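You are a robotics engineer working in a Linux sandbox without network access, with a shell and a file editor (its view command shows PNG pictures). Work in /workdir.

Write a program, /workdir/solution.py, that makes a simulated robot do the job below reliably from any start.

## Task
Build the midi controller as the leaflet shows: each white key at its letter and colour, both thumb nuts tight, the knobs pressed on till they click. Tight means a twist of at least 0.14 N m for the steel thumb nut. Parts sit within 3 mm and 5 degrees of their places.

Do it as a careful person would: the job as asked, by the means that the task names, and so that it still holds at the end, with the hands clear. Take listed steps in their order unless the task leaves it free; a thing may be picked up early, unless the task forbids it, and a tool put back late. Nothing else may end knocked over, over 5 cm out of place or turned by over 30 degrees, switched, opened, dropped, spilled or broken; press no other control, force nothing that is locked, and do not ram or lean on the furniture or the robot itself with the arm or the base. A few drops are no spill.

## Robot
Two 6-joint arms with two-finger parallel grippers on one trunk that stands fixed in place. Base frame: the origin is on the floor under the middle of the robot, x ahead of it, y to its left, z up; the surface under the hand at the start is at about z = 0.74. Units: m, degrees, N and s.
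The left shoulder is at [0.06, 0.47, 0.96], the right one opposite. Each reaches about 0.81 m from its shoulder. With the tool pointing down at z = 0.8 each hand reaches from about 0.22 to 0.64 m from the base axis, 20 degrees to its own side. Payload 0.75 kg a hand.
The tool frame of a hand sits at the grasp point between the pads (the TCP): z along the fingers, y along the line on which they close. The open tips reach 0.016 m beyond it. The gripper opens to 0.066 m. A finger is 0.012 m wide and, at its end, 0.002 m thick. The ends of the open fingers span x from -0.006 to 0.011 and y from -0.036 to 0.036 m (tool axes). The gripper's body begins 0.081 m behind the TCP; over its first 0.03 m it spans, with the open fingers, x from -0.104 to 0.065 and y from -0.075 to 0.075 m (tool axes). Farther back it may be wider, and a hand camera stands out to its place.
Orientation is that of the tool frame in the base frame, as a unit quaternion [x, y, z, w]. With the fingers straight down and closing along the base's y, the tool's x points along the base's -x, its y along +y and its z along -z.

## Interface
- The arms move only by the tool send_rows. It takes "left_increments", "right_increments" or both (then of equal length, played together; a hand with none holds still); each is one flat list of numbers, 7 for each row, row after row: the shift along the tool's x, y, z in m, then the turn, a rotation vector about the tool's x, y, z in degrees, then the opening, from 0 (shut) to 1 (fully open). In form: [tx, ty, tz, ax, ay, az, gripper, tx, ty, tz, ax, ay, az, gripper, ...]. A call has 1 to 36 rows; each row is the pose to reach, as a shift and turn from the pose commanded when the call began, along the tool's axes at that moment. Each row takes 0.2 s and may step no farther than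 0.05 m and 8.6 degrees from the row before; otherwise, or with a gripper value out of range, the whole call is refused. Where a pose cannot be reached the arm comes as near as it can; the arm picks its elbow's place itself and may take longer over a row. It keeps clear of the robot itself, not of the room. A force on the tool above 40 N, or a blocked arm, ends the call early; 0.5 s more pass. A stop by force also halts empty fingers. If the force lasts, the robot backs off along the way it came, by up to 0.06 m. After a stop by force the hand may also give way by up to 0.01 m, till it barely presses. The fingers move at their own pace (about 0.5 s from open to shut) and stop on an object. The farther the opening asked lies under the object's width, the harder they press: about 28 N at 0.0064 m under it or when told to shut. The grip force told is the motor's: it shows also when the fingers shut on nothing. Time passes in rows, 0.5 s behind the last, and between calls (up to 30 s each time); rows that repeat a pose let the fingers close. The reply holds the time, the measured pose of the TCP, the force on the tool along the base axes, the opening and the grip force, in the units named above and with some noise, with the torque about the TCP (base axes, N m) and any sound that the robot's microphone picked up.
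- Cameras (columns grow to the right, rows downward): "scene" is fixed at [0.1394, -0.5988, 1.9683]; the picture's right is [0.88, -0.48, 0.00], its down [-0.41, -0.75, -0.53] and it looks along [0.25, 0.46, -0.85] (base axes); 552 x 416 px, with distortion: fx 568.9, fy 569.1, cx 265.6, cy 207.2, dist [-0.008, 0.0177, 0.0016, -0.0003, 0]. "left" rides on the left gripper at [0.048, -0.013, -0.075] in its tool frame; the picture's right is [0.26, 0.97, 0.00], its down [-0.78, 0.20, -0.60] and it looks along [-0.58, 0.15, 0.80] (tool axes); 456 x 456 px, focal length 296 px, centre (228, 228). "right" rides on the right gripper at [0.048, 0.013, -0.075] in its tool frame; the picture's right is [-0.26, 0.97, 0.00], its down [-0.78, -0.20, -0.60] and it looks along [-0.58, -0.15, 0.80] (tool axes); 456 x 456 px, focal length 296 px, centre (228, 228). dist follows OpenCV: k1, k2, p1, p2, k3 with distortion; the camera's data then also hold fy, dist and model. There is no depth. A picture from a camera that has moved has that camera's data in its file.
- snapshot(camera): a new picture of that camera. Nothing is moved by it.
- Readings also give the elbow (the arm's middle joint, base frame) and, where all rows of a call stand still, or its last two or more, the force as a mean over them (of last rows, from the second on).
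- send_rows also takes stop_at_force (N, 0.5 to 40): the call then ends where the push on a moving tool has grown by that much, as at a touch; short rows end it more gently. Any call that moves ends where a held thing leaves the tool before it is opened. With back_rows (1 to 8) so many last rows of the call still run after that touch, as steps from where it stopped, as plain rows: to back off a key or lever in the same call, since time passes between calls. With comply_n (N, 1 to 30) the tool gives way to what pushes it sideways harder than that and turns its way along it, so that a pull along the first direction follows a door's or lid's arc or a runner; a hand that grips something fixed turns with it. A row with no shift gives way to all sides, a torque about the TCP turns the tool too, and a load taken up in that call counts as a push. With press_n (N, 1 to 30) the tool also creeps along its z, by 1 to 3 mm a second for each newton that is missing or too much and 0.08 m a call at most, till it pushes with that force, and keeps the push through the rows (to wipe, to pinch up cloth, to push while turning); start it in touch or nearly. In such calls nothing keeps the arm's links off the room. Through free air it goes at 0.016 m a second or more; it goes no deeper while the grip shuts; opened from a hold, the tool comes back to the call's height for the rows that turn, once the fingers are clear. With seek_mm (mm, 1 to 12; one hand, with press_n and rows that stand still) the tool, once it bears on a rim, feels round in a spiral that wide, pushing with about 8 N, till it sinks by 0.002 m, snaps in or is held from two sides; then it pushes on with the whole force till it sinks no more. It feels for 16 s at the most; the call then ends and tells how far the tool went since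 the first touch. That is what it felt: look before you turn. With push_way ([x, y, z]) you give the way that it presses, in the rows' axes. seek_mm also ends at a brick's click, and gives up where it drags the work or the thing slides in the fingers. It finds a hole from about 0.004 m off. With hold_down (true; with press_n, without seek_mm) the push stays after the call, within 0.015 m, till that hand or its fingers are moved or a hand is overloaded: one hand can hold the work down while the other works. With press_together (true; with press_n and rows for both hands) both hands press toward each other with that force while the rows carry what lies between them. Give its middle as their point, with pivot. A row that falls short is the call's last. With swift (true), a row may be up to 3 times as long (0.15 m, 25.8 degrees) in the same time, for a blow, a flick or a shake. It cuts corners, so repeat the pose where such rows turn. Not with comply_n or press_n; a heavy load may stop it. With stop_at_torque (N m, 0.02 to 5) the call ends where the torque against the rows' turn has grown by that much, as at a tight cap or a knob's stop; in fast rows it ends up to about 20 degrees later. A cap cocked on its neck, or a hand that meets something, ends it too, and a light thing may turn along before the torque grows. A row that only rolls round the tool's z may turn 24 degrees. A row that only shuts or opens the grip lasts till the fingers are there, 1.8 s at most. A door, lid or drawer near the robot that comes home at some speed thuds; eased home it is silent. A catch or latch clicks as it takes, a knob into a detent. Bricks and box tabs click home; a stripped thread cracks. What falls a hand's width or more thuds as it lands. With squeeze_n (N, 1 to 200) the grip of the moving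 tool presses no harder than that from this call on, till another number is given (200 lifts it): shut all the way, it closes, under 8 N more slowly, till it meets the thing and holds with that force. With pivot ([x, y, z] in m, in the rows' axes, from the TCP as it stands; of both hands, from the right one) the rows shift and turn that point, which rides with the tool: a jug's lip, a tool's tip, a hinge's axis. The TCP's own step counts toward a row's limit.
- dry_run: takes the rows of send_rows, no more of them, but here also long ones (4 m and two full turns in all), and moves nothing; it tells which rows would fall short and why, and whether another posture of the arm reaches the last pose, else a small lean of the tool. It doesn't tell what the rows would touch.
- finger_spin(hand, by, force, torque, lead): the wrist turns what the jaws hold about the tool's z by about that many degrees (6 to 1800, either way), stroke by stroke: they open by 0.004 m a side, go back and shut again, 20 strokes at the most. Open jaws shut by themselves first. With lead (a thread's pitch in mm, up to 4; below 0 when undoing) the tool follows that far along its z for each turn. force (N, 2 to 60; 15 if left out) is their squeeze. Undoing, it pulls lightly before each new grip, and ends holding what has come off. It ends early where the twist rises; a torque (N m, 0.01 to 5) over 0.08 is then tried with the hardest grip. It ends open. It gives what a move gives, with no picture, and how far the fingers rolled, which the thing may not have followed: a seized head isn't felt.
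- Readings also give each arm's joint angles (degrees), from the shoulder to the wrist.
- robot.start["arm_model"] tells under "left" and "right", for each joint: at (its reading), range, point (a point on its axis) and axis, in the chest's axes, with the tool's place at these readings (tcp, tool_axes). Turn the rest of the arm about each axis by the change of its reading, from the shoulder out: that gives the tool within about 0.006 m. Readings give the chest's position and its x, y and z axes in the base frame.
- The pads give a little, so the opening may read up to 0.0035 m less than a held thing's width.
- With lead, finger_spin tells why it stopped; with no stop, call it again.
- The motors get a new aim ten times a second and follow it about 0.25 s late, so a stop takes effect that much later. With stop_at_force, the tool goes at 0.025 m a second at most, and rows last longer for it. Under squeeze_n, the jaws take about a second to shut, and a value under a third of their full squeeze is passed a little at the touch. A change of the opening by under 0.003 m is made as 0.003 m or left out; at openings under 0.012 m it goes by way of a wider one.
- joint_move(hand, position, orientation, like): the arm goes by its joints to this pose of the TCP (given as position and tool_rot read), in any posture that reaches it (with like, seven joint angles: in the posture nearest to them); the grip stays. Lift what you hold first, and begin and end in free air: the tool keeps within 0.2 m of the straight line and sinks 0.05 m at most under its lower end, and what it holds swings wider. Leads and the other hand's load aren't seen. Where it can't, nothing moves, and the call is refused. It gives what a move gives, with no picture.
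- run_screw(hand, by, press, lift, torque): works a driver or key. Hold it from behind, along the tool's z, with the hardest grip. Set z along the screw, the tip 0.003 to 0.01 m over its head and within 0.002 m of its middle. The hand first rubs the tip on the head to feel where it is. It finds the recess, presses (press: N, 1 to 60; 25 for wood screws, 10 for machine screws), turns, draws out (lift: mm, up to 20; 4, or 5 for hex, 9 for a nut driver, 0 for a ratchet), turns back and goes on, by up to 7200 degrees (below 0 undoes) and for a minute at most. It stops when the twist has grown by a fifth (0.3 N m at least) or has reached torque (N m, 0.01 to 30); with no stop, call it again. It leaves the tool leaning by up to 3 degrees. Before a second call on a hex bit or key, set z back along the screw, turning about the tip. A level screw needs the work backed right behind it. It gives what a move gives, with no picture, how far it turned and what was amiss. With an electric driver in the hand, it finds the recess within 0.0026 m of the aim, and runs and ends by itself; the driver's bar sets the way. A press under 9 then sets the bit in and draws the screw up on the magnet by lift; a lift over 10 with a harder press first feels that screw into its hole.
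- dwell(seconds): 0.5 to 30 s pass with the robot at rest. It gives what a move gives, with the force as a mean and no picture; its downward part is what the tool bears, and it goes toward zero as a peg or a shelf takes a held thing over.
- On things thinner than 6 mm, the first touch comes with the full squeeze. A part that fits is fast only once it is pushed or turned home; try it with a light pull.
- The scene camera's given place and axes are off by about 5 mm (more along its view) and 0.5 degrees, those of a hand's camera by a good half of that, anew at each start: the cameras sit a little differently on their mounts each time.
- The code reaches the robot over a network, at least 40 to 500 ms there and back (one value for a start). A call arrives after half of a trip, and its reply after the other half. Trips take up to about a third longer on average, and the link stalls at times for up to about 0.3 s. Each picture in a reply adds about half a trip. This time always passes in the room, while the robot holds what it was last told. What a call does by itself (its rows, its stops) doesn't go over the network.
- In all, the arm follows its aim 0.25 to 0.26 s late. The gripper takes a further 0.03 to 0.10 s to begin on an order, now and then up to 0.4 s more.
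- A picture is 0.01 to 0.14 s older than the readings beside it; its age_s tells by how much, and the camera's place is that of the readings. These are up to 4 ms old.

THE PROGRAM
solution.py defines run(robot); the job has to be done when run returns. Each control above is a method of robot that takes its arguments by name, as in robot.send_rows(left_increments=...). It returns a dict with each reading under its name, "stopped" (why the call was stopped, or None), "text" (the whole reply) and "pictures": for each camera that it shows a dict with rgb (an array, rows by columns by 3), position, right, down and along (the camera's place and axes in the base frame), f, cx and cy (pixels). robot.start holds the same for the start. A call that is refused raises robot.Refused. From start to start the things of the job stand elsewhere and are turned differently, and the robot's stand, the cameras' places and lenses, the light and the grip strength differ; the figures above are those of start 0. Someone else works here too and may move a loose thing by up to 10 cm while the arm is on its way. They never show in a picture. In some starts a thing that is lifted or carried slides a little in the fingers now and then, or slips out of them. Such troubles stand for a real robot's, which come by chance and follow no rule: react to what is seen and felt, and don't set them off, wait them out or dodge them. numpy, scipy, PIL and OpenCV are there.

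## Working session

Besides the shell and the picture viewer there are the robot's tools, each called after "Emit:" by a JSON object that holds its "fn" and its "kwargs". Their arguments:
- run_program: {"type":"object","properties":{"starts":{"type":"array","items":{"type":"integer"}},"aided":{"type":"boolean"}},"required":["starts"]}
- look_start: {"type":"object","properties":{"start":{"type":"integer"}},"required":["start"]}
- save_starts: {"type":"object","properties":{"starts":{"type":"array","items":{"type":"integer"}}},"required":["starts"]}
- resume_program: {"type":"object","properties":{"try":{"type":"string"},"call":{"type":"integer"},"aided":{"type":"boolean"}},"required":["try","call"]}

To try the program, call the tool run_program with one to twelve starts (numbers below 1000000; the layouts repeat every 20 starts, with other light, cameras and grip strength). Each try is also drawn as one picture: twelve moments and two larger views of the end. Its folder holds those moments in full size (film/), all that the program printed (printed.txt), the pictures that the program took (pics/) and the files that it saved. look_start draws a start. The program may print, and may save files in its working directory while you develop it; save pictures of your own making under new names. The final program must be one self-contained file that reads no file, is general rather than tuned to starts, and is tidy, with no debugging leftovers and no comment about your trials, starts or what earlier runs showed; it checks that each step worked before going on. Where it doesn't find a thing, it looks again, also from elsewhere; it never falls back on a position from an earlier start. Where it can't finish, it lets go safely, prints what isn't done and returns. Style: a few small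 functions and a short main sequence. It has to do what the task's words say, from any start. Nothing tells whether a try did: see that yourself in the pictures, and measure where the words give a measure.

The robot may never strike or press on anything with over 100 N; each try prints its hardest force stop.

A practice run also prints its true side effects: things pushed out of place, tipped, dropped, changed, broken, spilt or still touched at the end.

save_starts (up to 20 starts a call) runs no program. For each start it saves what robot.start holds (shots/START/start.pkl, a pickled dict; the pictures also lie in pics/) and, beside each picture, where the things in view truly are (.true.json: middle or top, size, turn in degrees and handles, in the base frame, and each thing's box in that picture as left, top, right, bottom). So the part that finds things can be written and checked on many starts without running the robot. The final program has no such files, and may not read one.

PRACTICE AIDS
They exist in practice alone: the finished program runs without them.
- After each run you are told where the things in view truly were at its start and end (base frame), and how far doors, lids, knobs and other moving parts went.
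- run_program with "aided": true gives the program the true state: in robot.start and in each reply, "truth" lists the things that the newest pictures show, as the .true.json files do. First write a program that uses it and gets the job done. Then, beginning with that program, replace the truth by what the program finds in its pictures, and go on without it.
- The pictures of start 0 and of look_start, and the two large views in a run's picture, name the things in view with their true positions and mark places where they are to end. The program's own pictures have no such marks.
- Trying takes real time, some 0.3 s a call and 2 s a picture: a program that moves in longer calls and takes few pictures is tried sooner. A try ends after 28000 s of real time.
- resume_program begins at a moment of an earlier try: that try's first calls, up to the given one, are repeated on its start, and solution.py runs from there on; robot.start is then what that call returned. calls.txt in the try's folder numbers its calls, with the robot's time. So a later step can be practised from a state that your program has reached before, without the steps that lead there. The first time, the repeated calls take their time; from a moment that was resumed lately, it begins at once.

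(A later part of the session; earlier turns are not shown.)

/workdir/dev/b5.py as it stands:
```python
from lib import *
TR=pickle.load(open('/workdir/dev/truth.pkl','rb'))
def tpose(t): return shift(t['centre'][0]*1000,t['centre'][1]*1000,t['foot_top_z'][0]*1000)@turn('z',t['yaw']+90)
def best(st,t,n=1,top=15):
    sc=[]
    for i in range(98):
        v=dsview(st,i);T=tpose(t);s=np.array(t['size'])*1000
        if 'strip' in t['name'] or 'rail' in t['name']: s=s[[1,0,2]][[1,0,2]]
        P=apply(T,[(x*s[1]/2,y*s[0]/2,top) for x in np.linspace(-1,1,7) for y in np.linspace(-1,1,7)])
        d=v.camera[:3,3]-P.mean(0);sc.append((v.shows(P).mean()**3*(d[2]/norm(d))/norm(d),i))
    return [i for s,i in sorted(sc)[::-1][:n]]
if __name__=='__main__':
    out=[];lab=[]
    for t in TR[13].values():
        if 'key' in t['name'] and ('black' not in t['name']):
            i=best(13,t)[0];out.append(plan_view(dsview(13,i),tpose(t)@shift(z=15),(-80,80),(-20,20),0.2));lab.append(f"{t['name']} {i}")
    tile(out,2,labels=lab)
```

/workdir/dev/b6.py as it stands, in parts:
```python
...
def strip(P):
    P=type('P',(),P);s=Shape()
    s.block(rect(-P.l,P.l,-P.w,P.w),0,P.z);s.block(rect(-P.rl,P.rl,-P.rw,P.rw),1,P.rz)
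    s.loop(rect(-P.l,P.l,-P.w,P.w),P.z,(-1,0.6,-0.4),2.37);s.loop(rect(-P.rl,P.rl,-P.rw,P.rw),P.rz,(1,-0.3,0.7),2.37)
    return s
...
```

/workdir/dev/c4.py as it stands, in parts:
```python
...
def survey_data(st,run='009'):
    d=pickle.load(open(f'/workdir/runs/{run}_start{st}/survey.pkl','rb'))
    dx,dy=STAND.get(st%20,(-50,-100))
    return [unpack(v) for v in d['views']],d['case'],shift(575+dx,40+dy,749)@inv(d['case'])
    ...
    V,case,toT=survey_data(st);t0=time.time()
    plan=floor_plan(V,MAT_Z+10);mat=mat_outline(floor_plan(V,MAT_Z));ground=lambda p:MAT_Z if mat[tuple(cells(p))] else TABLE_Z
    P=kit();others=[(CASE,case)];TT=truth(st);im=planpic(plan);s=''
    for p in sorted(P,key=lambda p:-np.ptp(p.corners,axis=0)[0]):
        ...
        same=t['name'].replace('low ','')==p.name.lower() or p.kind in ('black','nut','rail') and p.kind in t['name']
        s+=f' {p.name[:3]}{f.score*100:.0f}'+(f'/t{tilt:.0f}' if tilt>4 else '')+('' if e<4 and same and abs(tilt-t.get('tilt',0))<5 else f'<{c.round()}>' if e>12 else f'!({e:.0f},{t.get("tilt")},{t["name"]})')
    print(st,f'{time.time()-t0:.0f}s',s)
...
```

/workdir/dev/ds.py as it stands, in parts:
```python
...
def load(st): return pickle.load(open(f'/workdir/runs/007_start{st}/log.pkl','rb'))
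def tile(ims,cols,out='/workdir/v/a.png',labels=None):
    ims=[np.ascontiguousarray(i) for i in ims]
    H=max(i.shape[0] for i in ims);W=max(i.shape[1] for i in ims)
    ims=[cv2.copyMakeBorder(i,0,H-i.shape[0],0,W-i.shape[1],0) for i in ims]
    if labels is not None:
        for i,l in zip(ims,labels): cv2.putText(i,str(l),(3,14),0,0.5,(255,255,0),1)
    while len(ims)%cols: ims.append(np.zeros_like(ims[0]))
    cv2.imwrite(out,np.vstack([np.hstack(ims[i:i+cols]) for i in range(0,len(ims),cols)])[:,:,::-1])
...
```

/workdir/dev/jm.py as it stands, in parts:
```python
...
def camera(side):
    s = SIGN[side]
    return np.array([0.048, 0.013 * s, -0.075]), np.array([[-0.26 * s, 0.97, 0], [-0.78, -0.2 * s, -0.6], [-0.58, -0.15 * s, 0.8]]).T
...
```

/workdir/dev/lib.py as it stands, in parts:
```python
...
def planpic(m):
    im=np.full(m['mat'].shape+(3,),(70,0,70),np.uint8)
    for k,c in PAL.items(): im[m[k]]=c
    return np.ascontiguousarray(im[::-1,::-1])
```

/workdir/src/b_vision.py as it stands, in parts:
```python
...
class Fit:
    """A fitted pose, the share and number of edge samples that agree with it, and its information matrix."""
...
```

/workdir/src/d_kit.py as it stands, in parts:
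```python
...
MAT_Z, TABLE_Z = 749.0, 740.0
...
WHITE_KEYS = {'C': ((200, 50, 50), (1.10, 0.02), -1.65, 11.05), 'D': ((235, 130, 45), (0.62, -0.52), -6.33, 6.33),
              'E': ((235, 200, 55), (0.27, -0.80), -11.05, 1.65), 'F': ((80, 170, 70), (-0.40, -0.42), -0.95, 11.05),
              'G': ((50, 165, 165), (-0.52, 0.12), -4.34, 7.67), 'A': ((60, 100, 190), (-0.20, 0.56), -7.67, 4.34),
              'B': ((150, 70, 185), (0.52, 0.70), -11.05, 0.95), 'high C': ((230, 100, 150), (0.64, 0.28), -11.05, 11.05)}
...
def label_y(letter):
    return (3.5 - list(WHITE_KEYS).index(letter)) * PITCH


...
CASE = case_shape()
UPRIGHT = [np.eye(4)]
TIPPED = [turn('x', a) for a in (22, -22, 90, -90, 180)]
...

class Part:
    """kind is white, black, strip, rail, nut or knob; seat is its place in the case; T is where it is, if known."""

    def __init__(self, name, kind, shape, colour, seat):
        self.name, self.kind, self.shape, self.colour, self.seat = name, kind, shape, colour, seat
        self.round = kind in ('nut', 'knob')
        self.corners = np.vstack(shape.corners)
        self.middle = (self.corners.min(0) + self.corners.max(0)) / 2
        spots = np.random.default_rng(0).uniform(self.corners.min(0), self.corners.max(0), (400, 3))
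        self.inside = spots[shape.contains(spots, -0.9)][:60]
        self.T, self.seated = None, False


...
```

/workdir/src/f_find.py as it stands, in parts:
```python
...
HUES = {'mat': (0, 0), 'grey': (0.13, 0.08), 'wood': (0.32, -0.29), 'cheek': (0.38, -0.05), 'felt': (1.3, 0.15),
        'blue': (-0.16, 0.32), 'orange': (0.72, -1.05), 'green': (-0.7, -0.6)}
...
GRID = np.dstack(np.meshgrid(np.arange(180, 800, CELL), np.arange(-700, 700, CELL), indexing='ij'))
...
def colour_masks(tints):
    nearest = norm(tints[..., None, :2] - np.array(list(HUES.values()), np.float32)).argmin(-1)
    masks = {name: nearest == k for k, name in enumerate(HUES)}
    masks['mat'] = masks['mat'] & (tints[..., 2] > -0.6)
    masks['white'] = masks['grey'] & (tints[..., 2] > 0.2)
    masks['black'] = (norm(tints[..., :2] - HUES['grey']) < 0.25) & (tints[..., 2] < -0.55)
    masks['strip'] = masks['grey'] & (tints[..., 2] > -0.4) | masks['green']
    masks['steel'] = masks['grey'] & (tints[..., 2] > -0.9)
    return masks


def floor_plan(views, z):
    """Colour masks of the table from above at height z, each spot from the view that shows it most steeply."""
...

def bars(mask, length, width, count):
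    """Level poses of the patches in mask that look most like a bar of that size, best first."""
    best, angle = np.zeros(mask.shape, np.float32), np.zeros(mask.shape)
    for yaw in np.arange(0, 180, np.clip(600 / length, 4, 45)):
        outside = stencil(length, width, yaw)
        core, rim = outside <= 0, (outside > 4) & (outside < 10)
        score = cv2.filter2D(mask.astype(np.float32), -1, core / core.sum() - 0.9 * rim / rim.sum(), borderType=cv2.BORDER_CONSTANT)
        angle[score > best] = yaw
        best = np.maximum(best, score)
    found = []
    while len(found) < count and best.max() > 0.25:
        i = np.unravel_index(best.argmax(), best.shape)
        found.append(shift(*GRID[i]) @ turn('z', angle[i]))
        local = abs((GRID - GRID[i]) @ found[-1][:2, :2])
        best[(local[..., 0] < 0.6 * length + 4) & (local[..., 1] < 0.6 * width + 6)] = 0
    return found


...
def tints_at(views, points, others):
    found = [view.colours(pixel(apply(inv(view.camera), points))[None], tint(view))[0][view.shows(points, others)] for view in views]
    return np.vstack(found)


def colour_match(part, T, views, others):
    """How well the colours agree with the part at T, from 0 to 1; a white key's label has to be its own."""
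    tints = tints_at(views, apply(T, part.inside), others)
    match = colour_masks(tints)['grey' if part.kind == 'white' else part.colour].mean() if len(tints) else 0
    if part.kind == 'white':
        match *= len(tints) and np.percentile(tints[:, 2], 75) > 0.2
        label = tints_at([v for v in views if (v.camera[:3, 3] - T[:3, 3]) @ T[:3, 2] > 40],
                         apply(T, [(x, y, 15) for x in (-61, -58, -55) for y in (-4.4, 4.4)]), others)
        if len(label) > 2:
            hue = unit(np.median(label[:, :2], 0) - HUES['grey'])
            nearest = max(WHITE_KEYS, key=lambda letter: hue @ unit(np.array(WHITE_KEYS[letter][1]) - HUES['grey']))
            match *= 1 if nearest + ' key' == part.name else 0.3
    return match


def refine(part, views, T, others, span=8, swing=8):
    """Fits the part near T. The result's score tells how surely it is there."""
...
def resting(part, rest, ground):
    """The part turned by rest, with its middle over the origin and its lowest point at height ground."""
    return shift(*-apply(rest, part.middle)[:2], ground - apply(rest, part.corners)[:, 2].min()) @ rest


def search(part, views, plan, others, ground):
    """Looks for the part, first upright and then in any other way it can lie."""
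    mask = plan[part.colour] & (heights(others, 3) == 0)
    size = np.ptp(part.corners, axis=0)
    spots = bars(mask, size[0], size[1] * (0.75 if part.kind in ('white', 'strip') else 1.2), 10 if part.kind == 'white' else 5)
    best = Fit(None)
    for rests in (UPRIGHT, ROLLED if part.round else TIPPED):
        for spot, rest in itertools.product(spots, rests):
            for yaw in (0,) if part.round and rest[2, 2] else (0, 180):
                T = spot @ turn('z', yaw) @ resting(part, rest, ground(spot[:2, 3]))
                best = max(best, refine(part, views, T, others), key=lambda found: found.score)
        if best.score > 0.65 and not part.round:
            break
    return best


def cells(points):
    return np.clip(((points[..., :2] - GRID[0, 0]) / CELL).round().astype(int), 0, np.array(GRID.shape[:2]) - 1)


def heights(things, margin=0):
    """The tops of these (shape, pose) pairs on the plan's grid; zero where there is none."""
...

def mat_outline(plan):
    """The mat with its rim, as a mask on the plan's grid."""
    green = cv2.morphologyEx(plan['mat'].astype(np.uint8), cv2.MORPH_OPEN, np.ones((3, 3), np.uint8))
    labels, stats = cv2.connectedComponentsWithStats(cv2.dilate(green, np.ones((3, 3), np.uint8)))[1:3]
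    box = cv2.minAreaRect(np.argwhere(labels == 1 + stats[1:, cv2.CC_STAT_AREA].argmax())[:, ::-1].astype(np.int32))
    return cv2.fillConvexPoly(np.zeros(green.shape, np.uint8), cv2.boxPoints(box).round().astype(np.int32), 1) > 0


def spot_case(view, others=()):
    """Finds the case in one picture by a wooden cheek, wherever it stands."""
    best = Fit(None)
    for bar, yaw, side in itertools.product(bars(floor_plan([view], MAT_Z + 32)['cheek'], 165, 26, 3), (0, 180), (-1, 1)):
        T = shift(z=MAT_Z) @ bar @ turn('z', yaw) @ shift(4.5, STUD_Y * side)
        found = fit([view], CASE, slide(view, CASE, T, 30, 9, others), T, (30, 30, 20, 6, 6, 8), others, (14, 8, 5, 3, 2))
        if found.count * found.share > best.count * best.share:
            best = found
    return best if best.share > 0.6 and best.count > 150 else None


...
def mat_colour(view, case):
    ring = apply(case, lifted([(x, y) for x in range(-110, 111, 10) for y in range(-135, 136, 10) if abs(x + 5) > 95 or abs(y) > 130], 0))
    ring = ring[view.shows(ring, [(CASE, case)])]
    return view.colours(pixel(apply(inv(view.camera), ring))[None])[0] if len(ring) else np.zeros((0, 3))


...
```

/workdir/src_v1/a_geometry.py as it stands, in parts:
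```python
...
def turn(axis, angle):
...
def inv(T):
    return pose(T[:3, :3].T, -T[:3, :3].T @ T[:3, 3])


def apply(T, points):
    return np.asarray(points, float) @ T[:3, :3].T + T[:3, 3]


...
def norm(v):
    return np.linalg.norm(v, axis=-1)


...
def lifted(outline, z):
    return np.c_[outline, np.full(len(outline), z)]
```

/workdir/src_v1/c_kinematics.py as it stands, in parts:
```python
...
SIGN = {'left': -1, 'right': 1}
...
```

```bash
cd /workdir/dev; python3 - <<'E'
import pickle
for st in range(20):
    s=pickle.load(open(f'/workdir/shots/{st}/start.pkl','rb'))
    print(st,[{k:v for k,v in s['pictures'][c].items() if k not in('rgb','position','right','down','along')} for c in('left','right')]) if st<4 else print(st,[s['pictures'][c]['f'] for c in('left','right')],end=' ')
E
grep -h age_s ../runs/009_start3/pics/*right.json | head -3; cat ../runs/009_start3/pics/000_right.json | head -40 | tr -d ' \n'
```

```text
0 [{'f': 295.9, 'cx': 228.0, 'cy': 228.0, 'age_s': 0.025}, {'f': 295.9, 'cx': 228.0, 'cy': 228.0, 'age_s': 0.037}]
1 [{'f': 295.9, 'cx': 228.0, 'cy': 228.0, 'age_s': 0.067}, {'f': 295.9, 'cx': 228.0, 'cy': 228.0, 'age_s': 0.08}]
2 [{'f': 295.9, 'cx': 228.0, 'cy': 228.0, 'age_s': 0.02}, {'f': 295.9, 'cx': 228.0, 'cy': 228.0, 'age_s': 0.026}]
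3 [{'f': 295.9, 'cx': 228.0, 'cy': 228.0, 'age_s': 0.108}, {'f': 295.9, 'cx': 228.0, 'cy': 228.0, 'age_s': 0.123}]
4 [295.9, 295.9] 5 [295.9, 295.9] 6 [295.9, 295.9] 7 [295.9, 295.9] 8 [295.9, 295.9] 9 [295.9, 295.9] 10 [295.9, 295.9] 11 [295.9, 295.9] 12 [295.9, 295.9] 13 [295.9, 295.9] 14 [295.9, 295.9] 15 [295.9, 295.9] 16 [295.9, 295.9] 17 [295.9, 295.9] 18 [295.9, 295.9] 19 [295.9, 295.9] {"position": [0.3426, -0.29, 1.0862], "right": [0.253, 0.9674, -0.0129], "down": [0.7877, -0.1982, 0.5833], "along": [0.5617, -0.1577, -0.8122], "f": 295.9, "cx": 228.0, "cy": 228.0, "age_s": 0.123}
{"position": [0.398, -0.0696, 1.067], "right": [0.2228, 0.9565, 0.1882], "down": [0.7927, -0.2901, 0.5361], "along": [0.5673, 0.0297, -0.8229], "f": 295.9, "cx": 228.0, "cy": 228.0, "age_s": 0.123}
{"position": [0.5156, -0.1977, 0.9912], "right": [0.1887, 0.8273, 0.5291], "down": [0.9311, -0.3221, 0.1716], "along": [0.3123, 0.4603, -0.831], "f": 295.9, "cx": 228.0, "cy": 228.0, "age_s": 0.116}
{"position":[0.3426,-0.29,1.0862],"right":[0.253,0.9674,-0.0129],"down":[0.7877,-0.1982,0.5833],"along":[0.5617,-0.1577,-0.8122],"f":295.9,"cx":228.0,"cy":228.0,"age_s":0.123}
```

```bash
cd /workdir/dev; python3 - <<'E'
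import json,glob
for st in (0,1,2,3,4,6,7,8,13,14,15,18):
    r=f'../runs/009_start{st}'
    print(st,[json.load(open(sorted(glob.glob(f'{r}/pics/*{c}.json'))[3]))['age_s'] for c in('left','right')],open(r+'/printed.txt').read().strip().replace('np.float64',''),[l.strip() for l in open(r+'/calls.txt')][10:13])
E
```

```text
0 [0.036, 0.045] 17 [(0.65), (0.45)] ['11 19.9 s send_rows', '12 20.3 s snapshot', '13 24.1 s send_rows']
1 [0.097, 0.094] 18 [(0.52), (0.73)] ['11 17.2 s snapshot', '12 20.5 s send_rows', '13 20.6 s snapshot']
2 [0.017, 0.041] 17 [(0.69), (0.62)] ['11 19.2 s send_rows', '12 19.4 s snapshot', '13 22.9 s send_rows']
3 [0.109, 0.11] 18 [(0.82), (1.33)] ['11 16.5 s snapshot', '12 19.3 s send_rows', '13 19.4 s snapshot']
4 [0.031, 0.045] 18 [(0.67), (0.74)] ['11 15.6 s snapshot', '12 18.6 s send_rows', '13 18.7 s snapshot']
6 [0.049, 0.03] 18 [(0.54), (0.66)] ['11 17.5 s snapshot', '12 21.2 s send_rows', '13 21.5 s snapshot']
7 [0.049, 0.042] 18 [(0.58), (0.68)] ['11 20.2 s snapshot', '12 23.4 s send_rows', '13 23.8 s snapshot']
8 [0.084, 0.096] 18 [(0.79), (1.14)] ['11 15.6 s snapshot', '12 18.2 s send_rows', '13 18.2 s snapshot']
13 [0.104, 0.1] 18 [(1.43), (0.68)] ['11 19.3 s snapshot', '12 23.9 s send_rows', '13 24.0 s snapshot']
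14 [0.022, 0.017] 18 [(0.97), (0.55)] ['11 16.5 s snapshot', '12 19.7 s send_rows', '13 19.8 s snapshot']
15 [0.029, 0.018] 18 [(0.77), (0.61)] ['11 16.3 s snapshot', '12 19.3 s send_rows', '13 19.4 s snapshot']
18 [0.028, 0.028] 18 [(0.64), (0.88)] ['11 16.5 s snapshot', '12 19.1 s send_rows', '13 19.2 s snapshot']
```

```bash
cd /workdir; python3 - <<'E'
s=open('src/f_find.py').read()
s=s.replace('''    masks['black'] = (norm(tints[..., :2] - HUES['grey']) < 0.25) & (tints[..., 2] < -0.55)
    masks['strip'] = masks['grey'] & (tints[..., 2] > -0.4) | masks['green']
    masks['steel'] = masks['grey'] & (tints[..., 2] > -0.9)
''','''    masks['black'] = masks['grey'] & (tints[..., 2] < 0.1) | (norm(tints[..., :2] - HUES['grey']) < 0.25) & (tints[..., 2] < -0.6)
    masks['strip'] = masks['grey'] & (tints[..., 2] > -0.4) | masks['green']
    masks['steel'] = masks['grey'] & (tints[..., 2] > -1.1)
    masks['orange'] = masks['orange'] | (tints[..., 0] > 0.45) & (tints[..., 1] < -0.45)
''')
s=s.replace("    masks['mat'] = masks['mat'] & (tints[..., 2] > -0.6)\n","    for name in ('mat', 'wood'):\n        masks[name] = masks[name] & (tints[..., 2] > -0.6)\n")
s=s.replace("        label = tints_at([v for v in views if (v.camera[:3, 3] - T[:3, 3]) @ T[:3, 2] > 40],\n                         apply(T, [(x, y, 15) for x in (-61, -58, -55) for y in (-4.4, 4.4)]), others)",
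"        label = tints_at(views, apply(T, [(x, y, 15) for x in (-61, -58, -55) for y in (-4.4, 4.4)]), others) if T[2, 2] > 0.7 else ()")
s=s.replace("    match = colour_masks(tints)['grey' if part.kind == 'white' else part.colour].mean() if len(tints) else 0\n    if part.kind == 'white':\n        match *= len(tints) and np.percentile",
"    if not len(tints):\n        return 0\n    match = min(1, colour_masks(tints)['grey' if part.kind == 'white' else part.colour].mean() / (0.4 if part.kind == 'nut' else 0.75))\n    if part.kind == 'white':\n        match *= np.percentile")
a=s.index("def search(");b=s.index("def cells(")
s=s[:a]+'''def identify(part, views, spots, others, ground):
    """The best fit of the part at these level spots. An unusual way of lying has to fit clearly better."""
    best = Fit(None)
    for rests, odds in RESTS[part.round]:
        if best.score > 0.85 * odds:
            break
        for spot, rest in itertools.product(spots, rests):
            for yaw in (0,) if part.round and abs(rest[2, 2]) > 0.99 else (0, 180):
                found = refine(part, views, spot @ turn('z', yaw) @ resting(part, rest, ground[tuple(cells(spot[:2, 3]))]), others)
                found.score *= odds
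                best = max(best, found, key=lambda f: f.score)
    return best


def search(part, views, plan, others, ground):
    mask = plan[part.colour] & (heights(others, 3) == 0) & (cv2.dilate(ground, np.ones((7, 7))) > 0)
    size = np.ptp(part.corners, axis=0) * (0.8 if part.kind == 'nut' else 1)
    spots = bars(mask, size[0], size[1] * (0.75 if part.kind in ('white', 'strip') else 1.1), 10 if part.kind == 'white' else 6)
    return identify(part, views, spots, others, np.maximum(ground, TABLE_Z))


'''+s[b:]
a=s.index("def mat_outline(");b=s.index("def spot_case(")
s=s[:a]+'''def ground_plan(views):
    """Heights of the table and the mat on the plan's grid; zero where there is no table."""
    ground = np.zeros(GRID.shape[:2], np.float32)
    for name, z, rim in (('wood', TABLE_Z, 1), ('mat', MAT_Z, 3)):
        solid = cv2.morphologyEx(floor_plan(views, z)[name].astype(np.uint8), cv2.MORPH_OPEN, np.ones((5, 5), np.uint8))
        labels, stats = cv2.connectedComponentsWithStats(cv2.dilate(solid, np.ones((rim, rim), np.uint8)))[1:3]
        large = np.isin(labels, 1 + np.flatnonzero(stats[1:, cv2.CC_STAT_AREA] > 0.2 * stats[1:, cv2.CC_STAT_AREA].max()))
        box = cv2.minAreaRect(np.argwhere(large)[:, ::-1].astype(np.int32))
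        cv2.fillConvexPoly(ground, cv2.boxPoints(box).round().astype(np.int32), z)
    return ground


'''+s[b:]
s=s.replace("best.max() > 0.25","best.max() > 0.2")
open('src/f_find.py','w').write(s)
s=open('src/d_kit.py').read()
a=s.index("UPRIGHT = ");b=s.index("\n\nclass Part")
s=s[:a]+'''# The ways that a long (False) or a round (True) part can lie, each with its odds.
RESTS = {False: [([np.eye(4)], 1), ([turn('x', 22), turn('x', -22)], 0.95), ([turn('x', a) for a in (90, -90, 180)], 0.75)],
         True: [([np.eye(4)], 1.2), ([turn('x', 180)] + [turn('z', a) @ turn('y', 90) for a in range(0, 180, 30)], 1.1)]}
'''+s[b:]
open('src/d_kit.py','w').write(s)
s=open('dev/c4.py').read()
s=s.replace("mat=mat_outline(floor_plan(V,MAT_Z));ground=lambda p:MAT_Z if mat[tuple(cells(p))] else TABLE_Z","ground=ground_plan(V);mat=ground==TABLE_Z").replace("p.name[:3]","p.name[:2] if p.kind!='strip' else 'st'").replace("{p.name[:2] if p.kind!='strip' else 'st'}","{p.name[:2] if p.kind!=\"strip\" else \"st\"}")
s=s.replace("im=planpic(plan);","im=planpic(plan);").replace("f'<{c.round()}>'","f'<{c[0]:.0f},{c[1]:.0f},{c[2]:.0f}>'")
open('dev/c4.py','w').write(s)
E
cd dev;(OMP_NUM_THREADS=1 python3 c4.py "[0,1,2,3,4,6]" ../v/a.png > /tmp/o1 &  OMP_NUM_THREADS=1 python3 c4.py "[7,8,13,14,15,18]" ../v/b.png > /tmp/o2; wait); cat /tmp/o1 /tmp/o2
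```

```text
0 26s  co73 st72 C 95 D 99 E 90 F 98 G 97 A 97 B 95 hi86/t20 C#83 D#83 F#81 G#77 A#72 le115<407,-150,757> ri108 or107<453,-249,757> gr106<449,-290,757>
1 30s  co77 st74 C 98 D 98 E 86 F 94 G 95 A 97 B 98 hi91/t5 C#83 D#80 F#94 G#76 A#75 le118<317,-176,757> ri107 or108<407,-238,757> gr105<338,-294,758>
2 38s  co75 st62 C 98 D 99 E 87 F 93/t6 G 94 A 97 B 99 hi97/t5 C#75 D#75 F#69/t4 G#67 A#53/t144<541,546,754> le118<287,-309,758> ri49/t91<784,303,744> or113<282,-349,758> gr102<332,-457,757>
3 46s  co70 st71 C 97 D 98 E 91 F 92 G 98 A 94 B 98 hi96 C#77!(5,0,black key) D#75 F#73 G#65 A#64/t4 le92<356,-253,757> ri89 or101<344,-289,757> gr109<525,-486,749>
4 34s  co76 st80/t27<773,-181,738> C 95 D 97 E 83 F 91/t6 G 96 A 94 B 97 hi84/t7 C#81 D#67 F#66 G#87 A#51<329,-243,753> le100<453,-221,757> ri94 or116<393,-272,758> gr107<549,-327,756>
6 53s  co66/t16 st63/t134<470,248,759> C 97 D 97 E 86 F 95/t5 G 97 A 96 B 47/t175<758,88,747> hi58/t151<755,82,749> C#85 D#81 F#67 G#52/t11!(6,0,black key) A#48/t145<629,650,750> le100 ri54/t93<252,222,750> or107<440,-293,757> gr111<369,-345,758>
7 29s  co80 st69 C 97 D 98 E 86 F 93/t5 G 97 A 96 B 98 hi90/t6 C#88 D#86 F#78 G#75 A#65 le101<375,-277,756> ri100 or104<391,-333,757> gr114<523,-448,747>
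8 37s  co68/t20 st64 C 96 D 97 E 85 F 92/t8 G 96 A 96 B 91 hi90/t5!(2,0,high c key) C#82 D#78!(4,0,black key) F#73 G#69 A#58 le97<376,-277,757> ri34/t84<231,-267,749> or103<306,-317,748> gr95/t87<406,-429,749>
13 33s  co72 st73 C 97/t5 D 98 E 91!(4,0,e key) F 92!(4,0,f key) G 94!(4,0,g key) A 97 B 91 hi89!(5,0,high c key) C#85 D#82 F#80 G#77 A#53/t5<281,-317,750> le106 ri104<395,-292,757> or99/t91<298,-328,750> gr97/t11<393,-423,747>
14 42s  co73 st67/t18<722,-120,744> C 97 D 98 E 90 F 97!(6,0,f key) G 77 A 97 B 98 hi73 C#81 D#74 F#88 G#62 A#49/t177<281,284,753> le117<316,-189,757> ri107 or111<328,-234,757> gr97/t94<396,-336,749>
15 55s  co76 st69 C 96 D 58/t94!(3,0,b key) E 83 F 86 G 90 A 96 B 57/t90<752,187,749> hi93/t5!(1,0,high c key) C#80/t7!(2,0,black key) D#77 F#77 G#49/t179<230,1,750> A#47/t177<230,171,753> le106 ri60/t83<413,152,761> or114<273,-331,757> gr108<314,-353,757>
18 37s  co70 st72/t20<718,-137,743> C 93 D 99 E 90 F 98 G 98 A 97 B 96 hi90/t5 C#83 D#76 F#75 G#69 A#57/t6<280,-393,749> le97 ri49/t99<782,349,754> or107<402,-315,757> gr106<413,-405,757>
```

```bash
cd /workdir; python3 - <<'E'
s=open('src/f_find.py').read()
s=s.replace("def bars(mask, length, width, count):\n    \"\"\"Level poses of the patches in mask that look most like a bar of that size, best first.\"\"\"",
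"def bars(mask, clutter, length, width, count):\n    \"\"\"Level poses of the patches in mask that look most like a bar of that size without clutter round it, best first.\"\"\"")
s=s.replace("""        score = cv2.filter2D(mask.astype(np.float32), -1, core / core.sum() - 0.9 * rim / rim.sum(), borderType=cv2.BORDER_CONSTANT)
""","""        score = cv2.filter2D(mask.astype(np.float32), -1, core / core.sum()) - cv2.filter2D(clutter.astype(np.float32), -1, rim / rim.sum())
""")
s=s.replace("(outside > 4) & (outside < 10)","(outside > 5) & (outside < 12)")
s=s.replace("    for bar, yaw, side in itertools.product(bars(floor_plan([view], MAT_Z + 32)['cheek'], 165, 26, 3), (0, 180), (-1, 1)):",
"    cheek = floor_plan([view], MAT_Z + 32)['cheek']\n    for bar, yaw, side in itertools.product(bars(cheek, cheek, 165, 26, 3), (0, 180), (-1, 1)):")
s=s.replace("""    mask = plan[part.colour] & (heights(others, 3) == 0) & (cv2.dilate(ground, np.ones((7, 7))) > 0)
""","""    vacant = heights(others, 3) == 0
    mask, clutter = plan[part.colour] & vacant & (cv2.dilate(ground, np.ones((7, 7))) > 0), ~plan['bare'] & vacant & (ground > 0)
""")
s=s.replace("spots = bars(mask, size[0]","spots = bars(mask, clutter, size[0]")
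s=s.replace("    for name in ('mat', 'wood'):\n","    masks['bare'] = masks['mat'] | masks['wood'] | masks['cheek']\n    for name in ('mat', 'wood'):\n")
s=s.replace("""    if part.kind == 'white':
        match *= np.perc""","""    around = apply(T, part.middle + (part.corners - part.middle) * (1 + 18 / np.ptp(part.corners, axis=0)))
    around = tints_at(views, lifted(np.r_[around, (around + np.roll(around, 1, 0)) / 2][:, :2], around[:, 2].min() + 9), [*others, (part.shape, T)])
    if len(around) > 10:
        match *= min(1, colour_masks(around)['bare'].mean() / 0.45)
    if part.kind == 'white':
        match *= np.perc""")
open('src/f_find.py','w').write(s)
E
cd dev;(OMP_NUM_THREADS=1 python3 c4.py "[0,1,2,3,4,6]" ../v/a.png > /tmp/o1 &  OMP_NUM_THREADS=1 python3 c4.py "[7,8,13,14,15,18]" ../v/b.png > /tmp/o2; wait); cat /tmp/o1 /tmp/o2
```

```text
0 38s  co73 st72 C 95 D 99 E 90 F 97 G 97 A 97 B 95 hi86/t20 C#83 D#77 F#83 G#72 A#54/t180<330,-203,753> le115<407,-150,757> ri108 or107<453,-249,757> gr106<449,-290,757>
1 36s  co77 st74 C 98 D 98 E 86 F 94 G 95 A 97 B 98 hi91/t5 C#83 D#80 F#76 G#94 A#75 le118<317,-176,757> ri106 or108<407,-238,757> gr105<338,-294,758>
2 46s  co75 st62 C 98 D 99 E 87 F 93/t6 G 94 A 97 B 99 hi97/t5 C#75 D#74 F#69/t4 G#67 A#52/t7 le118<287,-309,758> ri72/t92!(5,90,steel thumb nut) or113<282,-349,758> gr102<332,-457,757>
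3 49s  co70 st71 C 97 D 98 E 91 F 92 G 98 A 94 B 98 hi96 C#77!(5,0,black key) D#75 F#73 G#65 A#64/t4 le92<356,-253,757> ri90 or101<344,-289,757> gr109<525,-486,749>
4 38s  co76 st69 C 95 D 97 E 83 F 91/t6 G 96 A 94 B 97 hi84/t7 C#84 D#81 F#69 G#66 A#53/t180<330,-13,753> le100<453,-221,757> ri94 or116<393,-272,758> gr107<549,-327,756>
6 56s  co66/t16 st63/t134<470,248,759> C 97 D 97 E 86 F 95/t5 G 97 A 96 B 44/t175<759,92,746> hi53/t145<756,95,748> C#85 D#52/t11!(6,0,black key) F#81 G#67 A#30<267,-36,749> le100 ri56/t122<634,656,746> or107<440,-293,757> gr111<369,-345,758>
7 37s  co77 st69 C 97 D 98 E 86 F 93/t5 G 98 A 96 B 98 hi90/t6 C#88 D#86 F#78 G#75 A#65 le101<375,-277,756> ri100 or104<391,-333,757> gr114<523,-448,747>
8 43s  co68/t20 st64 C 96 D 97 E 85 F 92/t8 G 96 A 96 B 91 hi90/t5!(2,0,high c key) C#82 D#78!(4,0,black key) F#73 G#69 A#49/t179<281,-484,750> le98<376,-277,757> ri43/t88<787,348,750> or103<306,-317,748> gr95/t87<406,-429,749>
13 36s  co72 st73 C 97/t5 D 98 E 91!(4,0,e key) F 92!(4,0,f key) G 94!(4,0,g key) A 97 B 91 hi89!(5,0,high c key) C#85 D#82 F#81 G#77 A#52/t6<281,-409,747> le106 ri106<395,-292,757> or98/t90<298,-328,750> gr97/t11<393,-423,747>
14 44s  co73 st64 C 97 D 98 E 90 F 97!(6,0,f key) G 78/t4 A 97 B 98 hi73 C#88 D#81 F#74 G#62 A#49/t177<281,284,753> le117<316,-189,757> ri107 or111<328,-234,757> gr97/t94<396,-336,749>
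15 57s  co76 st69 C 96 D 61/t90<757,186,751> E 83 F 86 G 90 A 96 B 97 hi93/t5!(1,0,high c key) C#80/t7!(2,0,black key) D#77 F#51/t180<230,-63,752> G#77 A#49/t6<229,307,740> le106 ri64/t86<413,155,760> or114<273,-331,757> gr108<314,-353,757>
18 43s  co70 st65 C 93 D 99 E 90 F 98 G 98 A 97 B 96 hi90/t5 C#83 D#76 F#75 G#69 A#55/t7<280,-530,753> le96 ri50/t99<782,349,754> or107<402,-315,757> gr106<413,-405,757>
```

```bash
cd /workdir/dev; cat > c6.py <<'E'
from c4 import *
from b5 import tpose
ims=[];lab=[]
for st,name,xy in ((0,'black',(626,-295)),(4,'black',(660,-433)),(6,'high',(665,299)),(6,'strip',(500,-250)),(15,'d key',(352,151)),(15,'black',(497,-500)),(13,'black',(645,-474)),(18,'black',(563,-431))):
    V,case,toT=survey_data(st);plan=floor_plan(V,MAT_Z+10);im=planpic(plan)
    im[plan['black'][::-1,::-1]]=(0,0,160);g=ground_plan(V)
    cv2.drawContours(im,cv2.findContours((g==TABLE_Z)[::-1,::-1].astype(np.uint8),cv2.RETR_LIST,1)[0],-1,(0,255,255),1)
    p=apply(inv(toT),np.r_[xy,755]);i,j=np.array(GRID.shape[:2])-1-cells(p)
    if name in('high','d key'): ims.append(im)
    else: im=cv2.copyMakeBorder(im,80,80,170,170,0);ims.append(cv2.resize(im[i+3:i+158,j:j+340],None,fx=2,fy=2,interpolation=0))
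    lab.append(f'{st} {name}')
tile(ims,2,labels=lab)
E
python3 c6.py
```

```text
(no output)
```

View /workdir/v/a.png

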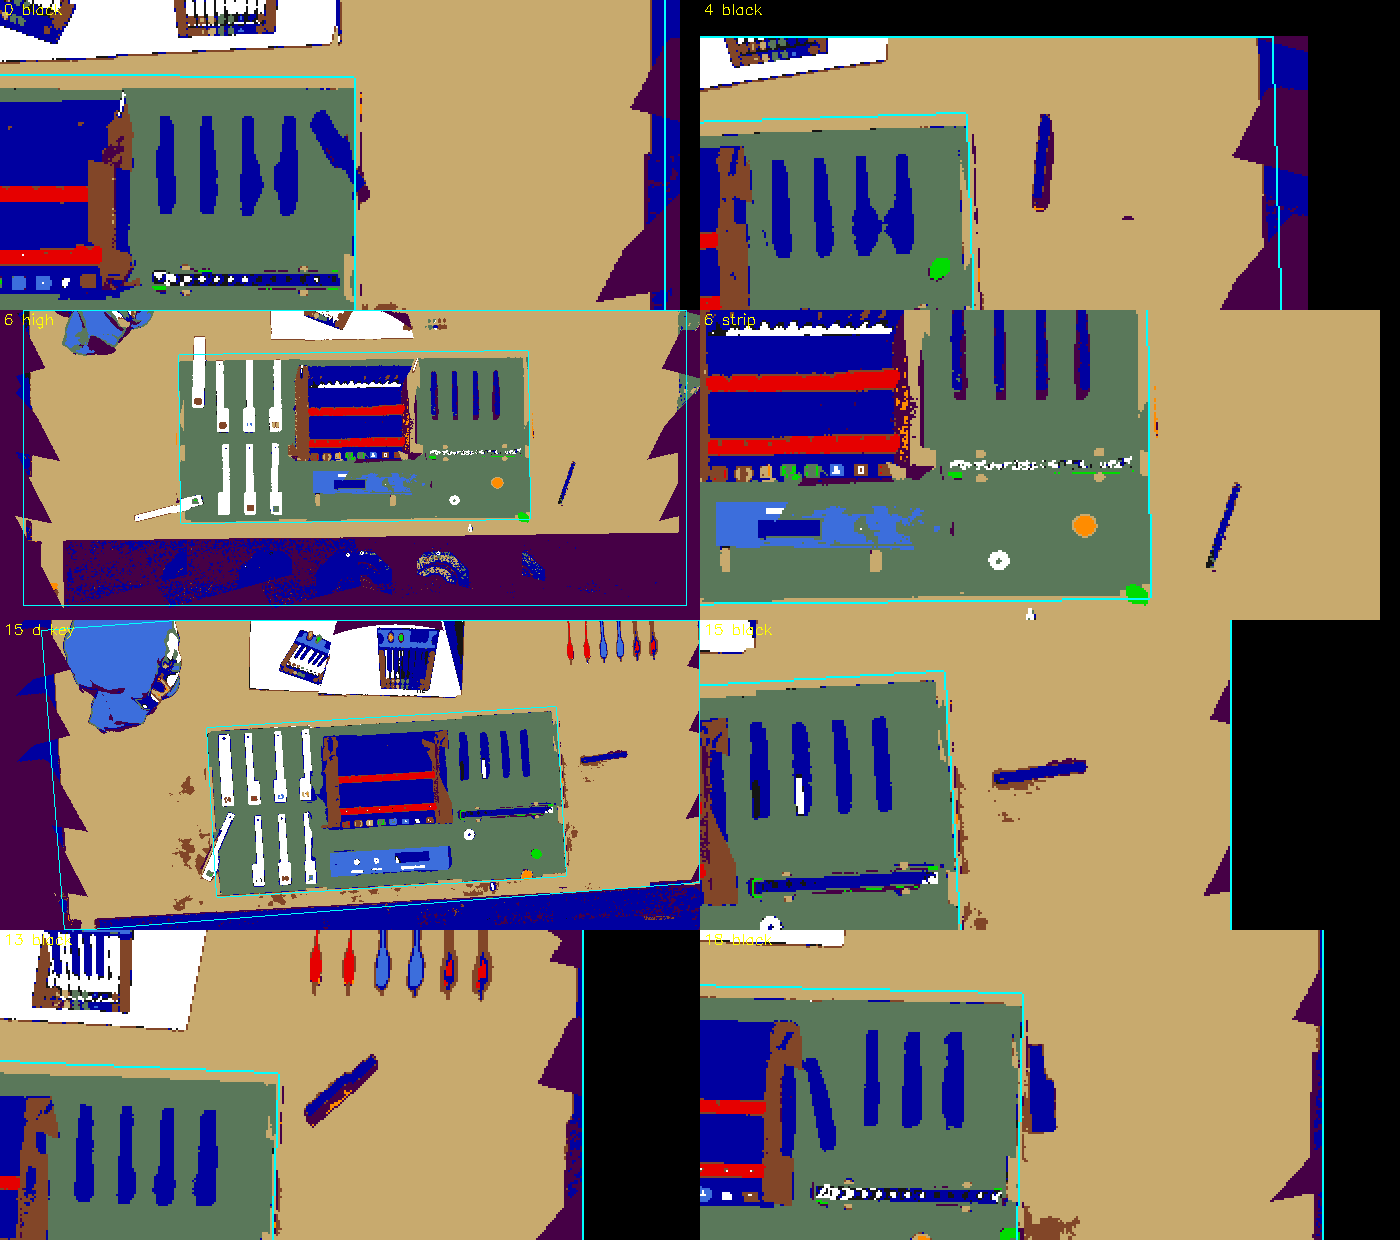

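```bash
cd /workdir/dev; cat > c7.py <<'E'
from c4 import *
def med(V,P,o=()): 
    t=tints_at(V,P,o);return np.median(t,0) if len(t) else np.zeros(3)
for st in (0,1,2,3,4,6,7,8,13,14,15,18):
    V,case,toT=survey_data(st)
    for side in SIGN:
        W=[v for v in V if v.arm.side==side and norm(v.camera[:3,3]-case[:3,3])<400]
        felt=med(W,apply(case,[(x,y,19.5) for x in(-58,-51) for y in range(-90,90,7)]))
        ch=med(W,apply(case,[(x,y,39) for x in range(-70,40,10) for y in (-106,106)]))
        bed=med(W,apply(case,[(x,y,19.4) for x in (53,) for y in range(-80,80,5)]))
        wood=med([v for v in V if v.arm.side==side],apply(case,[(x,-y*SIGN[side],-9) for x in range(-150,0,20) for y in range(450,550,20)]))
        L=[med(W,apply(case,[(x,label_y(l)+y,19) for x in(-83.5,-80.6,-77.7) for y in (-4.4,4.4)])) for l in WHITE_KEYS]
        print(st,side[0],W[0].arm.mat_colour.round(),'felt',felt[:2],'cheek',ch[:2],'bed',bed[:2],'wood',wood,' '.join('%.1f,%.1f'%tuple(l[:2]) for l in L))
E
python3 c7.py
```

```text
0 l [109. 117.  95.] felt [1.48 0.16] cheek [ 0.42 -0.1 ] bed [0.12 0.12] wood [ 0.34 -0.27 -0.12] 0.9,0.0 0.5,-0.4 0.3,-0.6 -0.4,-0.4 -0.4,0.1 -0.2,0.6 0.5,0.6 0.7,0.3
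0 r [ 96. 101.  86.] felt [1.48 0.18] cheek [ 0.41 -0.07] bed [0.12 0.12] wood [ 0.32 -0.26  0.09] 0.0,0.0 0.0,0.0 0.2,-0.6 -0.4,-0.4 -0.4,0.1 -0.2,0.6 0.5,0.6 0.7,0.3
1 l [114. 130. 110.] felt [1.45 0.18] cheek [ 0.4  -0.06] bed [0.12 0.12] wood [ 0.34 -0.25 -0.01] 0.9,0.1 0.5,-0.3 0.3,-0.6 -0.4,-0.4 -0.3,0.1 -0.2,0.6 0.5,0.6 0.7,0.3
1 r [ 96. 106.  88.] felt [1.47 0.18] cheek [ 0.41 -0.07] bed [0.12 0.13] wood [ 0.32 -0.25  0.02] 0.0,0.0 0.5,-0.4 0.3,-0.7 -0.4,-0.4 -0.4,0.1 -0.2,0.6 0.5,0.6 0.7,0.3
2 l [ 86. 100.  88.] felt [1.46 0.19] cheek [ 0.39 -0.06] bed [0.12 0.12] wood [ 0.35 -0.26  0.06] 0.9,0.1 0.6,-0.4 0.3,-0.6 -0.4,-0.4 -0.5,0.1 -0.2,0.6 0.0,0.0 0.0,0.0
2 r [72. 82. 70.] felt [1.53 0.19] cheek [ 0.38 -0.05] bed [0.12 0.12] wood [ 0.34 -0.26  0.16] 0.9,0.1 0.5,-0.2 0.3,-0.5 -0.4,-0.3 -0.3,0.1 -0.1,0.5 0.4,0.5 0.7,0.3
3 l [107. 106.  78.] felt [1.5  0.15] cheek [ 0.41 -0.1 ] bed [0.11 0.13] wood [ 0.34 -0.28  0.07] 1.0,0.0 0.5,-0.3 0.3,-0.6 -0.4,-0.4 -0.4,0.1 -0.2,0.6 0.5,0.6 0.6,0.3
3 r [108. 116.  94.] felt [1.49 0.16] cheek [ 0.39 -0.08] bed [0.12 0.12] wood [ 0.32 -0.26  0.07] 0.0,0.0 0.4,-0.2 0.3,-0.6 -0.4,-0.4 -0.4,0.1 -0.2,0.6 0.5,0.6 0.7,0.3
4 l [ 94. 104.  91.] felt [1.51 0.17] cheek [ 0.43 -0.1 ] bed [0.12 0.11] wood [ 0.34 -0.26 -0.07] 0.9,0.1 0.6,-0.3 0.3,-0.6 -0.4,-0.4 -0.3,0.1 -0.1,0.5 0.4,0.6 0.0,0.0
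4 r [109. 121. 104.] felt [1.46 0.17] cheek [ 0.42 -0.08] bed [0.12 0.12] wood [ 0.33 -0.25 -0.05] 0.0,0.0 0.6,-0.4 0.3,-0.5 -0.4,-0.4 -0.3,0.1 -0.2,0.6 0.5,0.6 0.7,0.3
6 l [68. 78. 74.] felt [1.52 0.1 ] cheek [ 0.45 -0.17] bed [0.14 0.04] wood [ 0.37 -0.34  0.28] 0.9,-0.0 0.5,-0.3 0.3,-0.6 -0.3,-0.4 -0.3,0.1 -0.1,0.5 0.4,0.5 0.7,0.2
6 r [76. 87. 91.] felt [ 1.51 -0.03] cheek [ 0.46 -0.31] bed [ 0.15 -0.08] wood [ 0.35 -0.45  0.29] 0.0,0.0 0.5,-0.5 0.3,-0.8 -0.4,-0.6 -0.3,-0.1 -0.2,0.4 0.5,0.4 0.7,0.1
7 l [ 97. 112.  97.] felt [1.46 0.18] cheek [ 0.38 -0.06] bed [0.12 0.11] wood [ 0.34 -0.26  0.04] 0.9,0.1 0.5,-0.3 0.3,-0.5 -0.4,-0.3 -0.4,0.1 -0.2,0.6 0.4,0.5 0.0,0.0
7 r [103. 108.  89.] felt [1.48 0.17] cheek [ 0.4  -0.07] bed [0.11 0.12] wood [ 0.31 -0.25  0.09] 1.0,0.1 0.6,-0.4 0.3,-0.6 -0.4,-0.4 -0.4,0.1 -0.2,0.6 0.5,0.6 0.7,0.3
8 l [104. 111.  91.] felt [1.48 0.16] cheek [ 0.4  -0.08] bed [0.12 0.11] wood [ 0.34 -0.27 -0.06] 0.9,0.1 0.6,-0.3 0.3,-0.5 -0.4,-0.4 -0.3,0.1 -0.2,0.5 0.4,0.6 0.6,0.3
8 r [89. 98. 82.] felt [1.53 0.18] cheek [ 0.42 -0.07] bed [0.13 0.12] wood [ 0.33 -0.24  0.15] 1.0,0.1 0.5,-0.3 0.3,-0.6 -0.4,-0.4 -0.4,0.1 -0.2,0.6 0.4,0.6 0.7,0.3
13 l [105. 112.  92.] felt [1.52 0.17] cheek [ 0.4  -0.07] bed [0.12 0.12] wood [ 0.33 -0.25 -0.09] 0.8,0.1 0.4,-0.2 0.3,-0.5 -0.3,-0.3 -0.4,0.1 -0.2,0.6 0.3,0.4 0.6,0.3
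13 r [116. 123.  94.] felt [1.45 0.16] cheek [ 0.39 -0.07] bed [0.12 0.12] wood [ 0.31 -0.23  0.17] 0.0,0.0 0.5,-0.3 0.2,-0.6 -0.4,-0.4 -0.4,0.2 -0.2,0.6 0.5,0.6 0.6,0.3
14 l [ 96. 105.  93.] felt [1.46 0.19] cheek [ 0.38 -0.05] bed [0.12 0.11] wood [ 0.33 -0.24 -0.09] 0.8,0.1 0.5,-0.3 0.3,-0.5 -0.4,-0.4 -0.3,0.1 -0.2,0.6 0.5,0.6 0.0,0.0
14 r [105. 115. 100.] felt [1.48 0.17] cheek [ 0.4  -0.07] bed [0.12 0.11] wood [ 0.32 -0.25  0.15] 0.0,0.0 0.5,-0.3 0.3,-0.6 -0.4,-0.4 -0.3,0.1 -0.1,0.5 0.5,0.6 0.7,0.3
15 l [88. 99. 87.] felt [1.51 0.19] cheek [ 0.4  -0.06] bed [0.12 0.12] wood [ 0.34 -0.25 -0.03] 0.8,0.1 0.5,-0.2 0.3,-0.5 -0.3,-0.3 -0.3,0.1 -0.1,0.5 0.4,0.5 0.0,0.0
15 r [102. 111.  93.] felt [1.46 0.18] cheek [ 0.38 -0.05] bed [0.12 0.11] wood [ 0.32 -0.24  0.08] 0.9,0.1 0.5,-0.4 0.3,-0.6 -0.4,-0.4 -0.4,0.1 -0.2,0.6 0.5,0.6 0.7,0.3
18 l [103. 112.  92.] felt [1.48 0.17] cheek [ 0.39 -0.08] bed [0.12 0.12] wood [ 0.34 -0.27 -0.03] 0.9,0.0 0.5,-0.3 0.3,-0.6 -0.4,-0.4 -0.4,0.1 -0.2,0.6 0.5,0.6 0.7,0.3
18 r [89. 98. 82.] felt [1.51 0.18] cheek [ 0.4  -0.06] bed [0.13 0.12] wood [ 0.33 -0.24  0.19] 0.0,0.0 0.5,-0.3 0.3,-0.6 -0.4,-0.3 -0.3,0.1 -0.1,0.5 0.4,0.5 0.7,0.3
```

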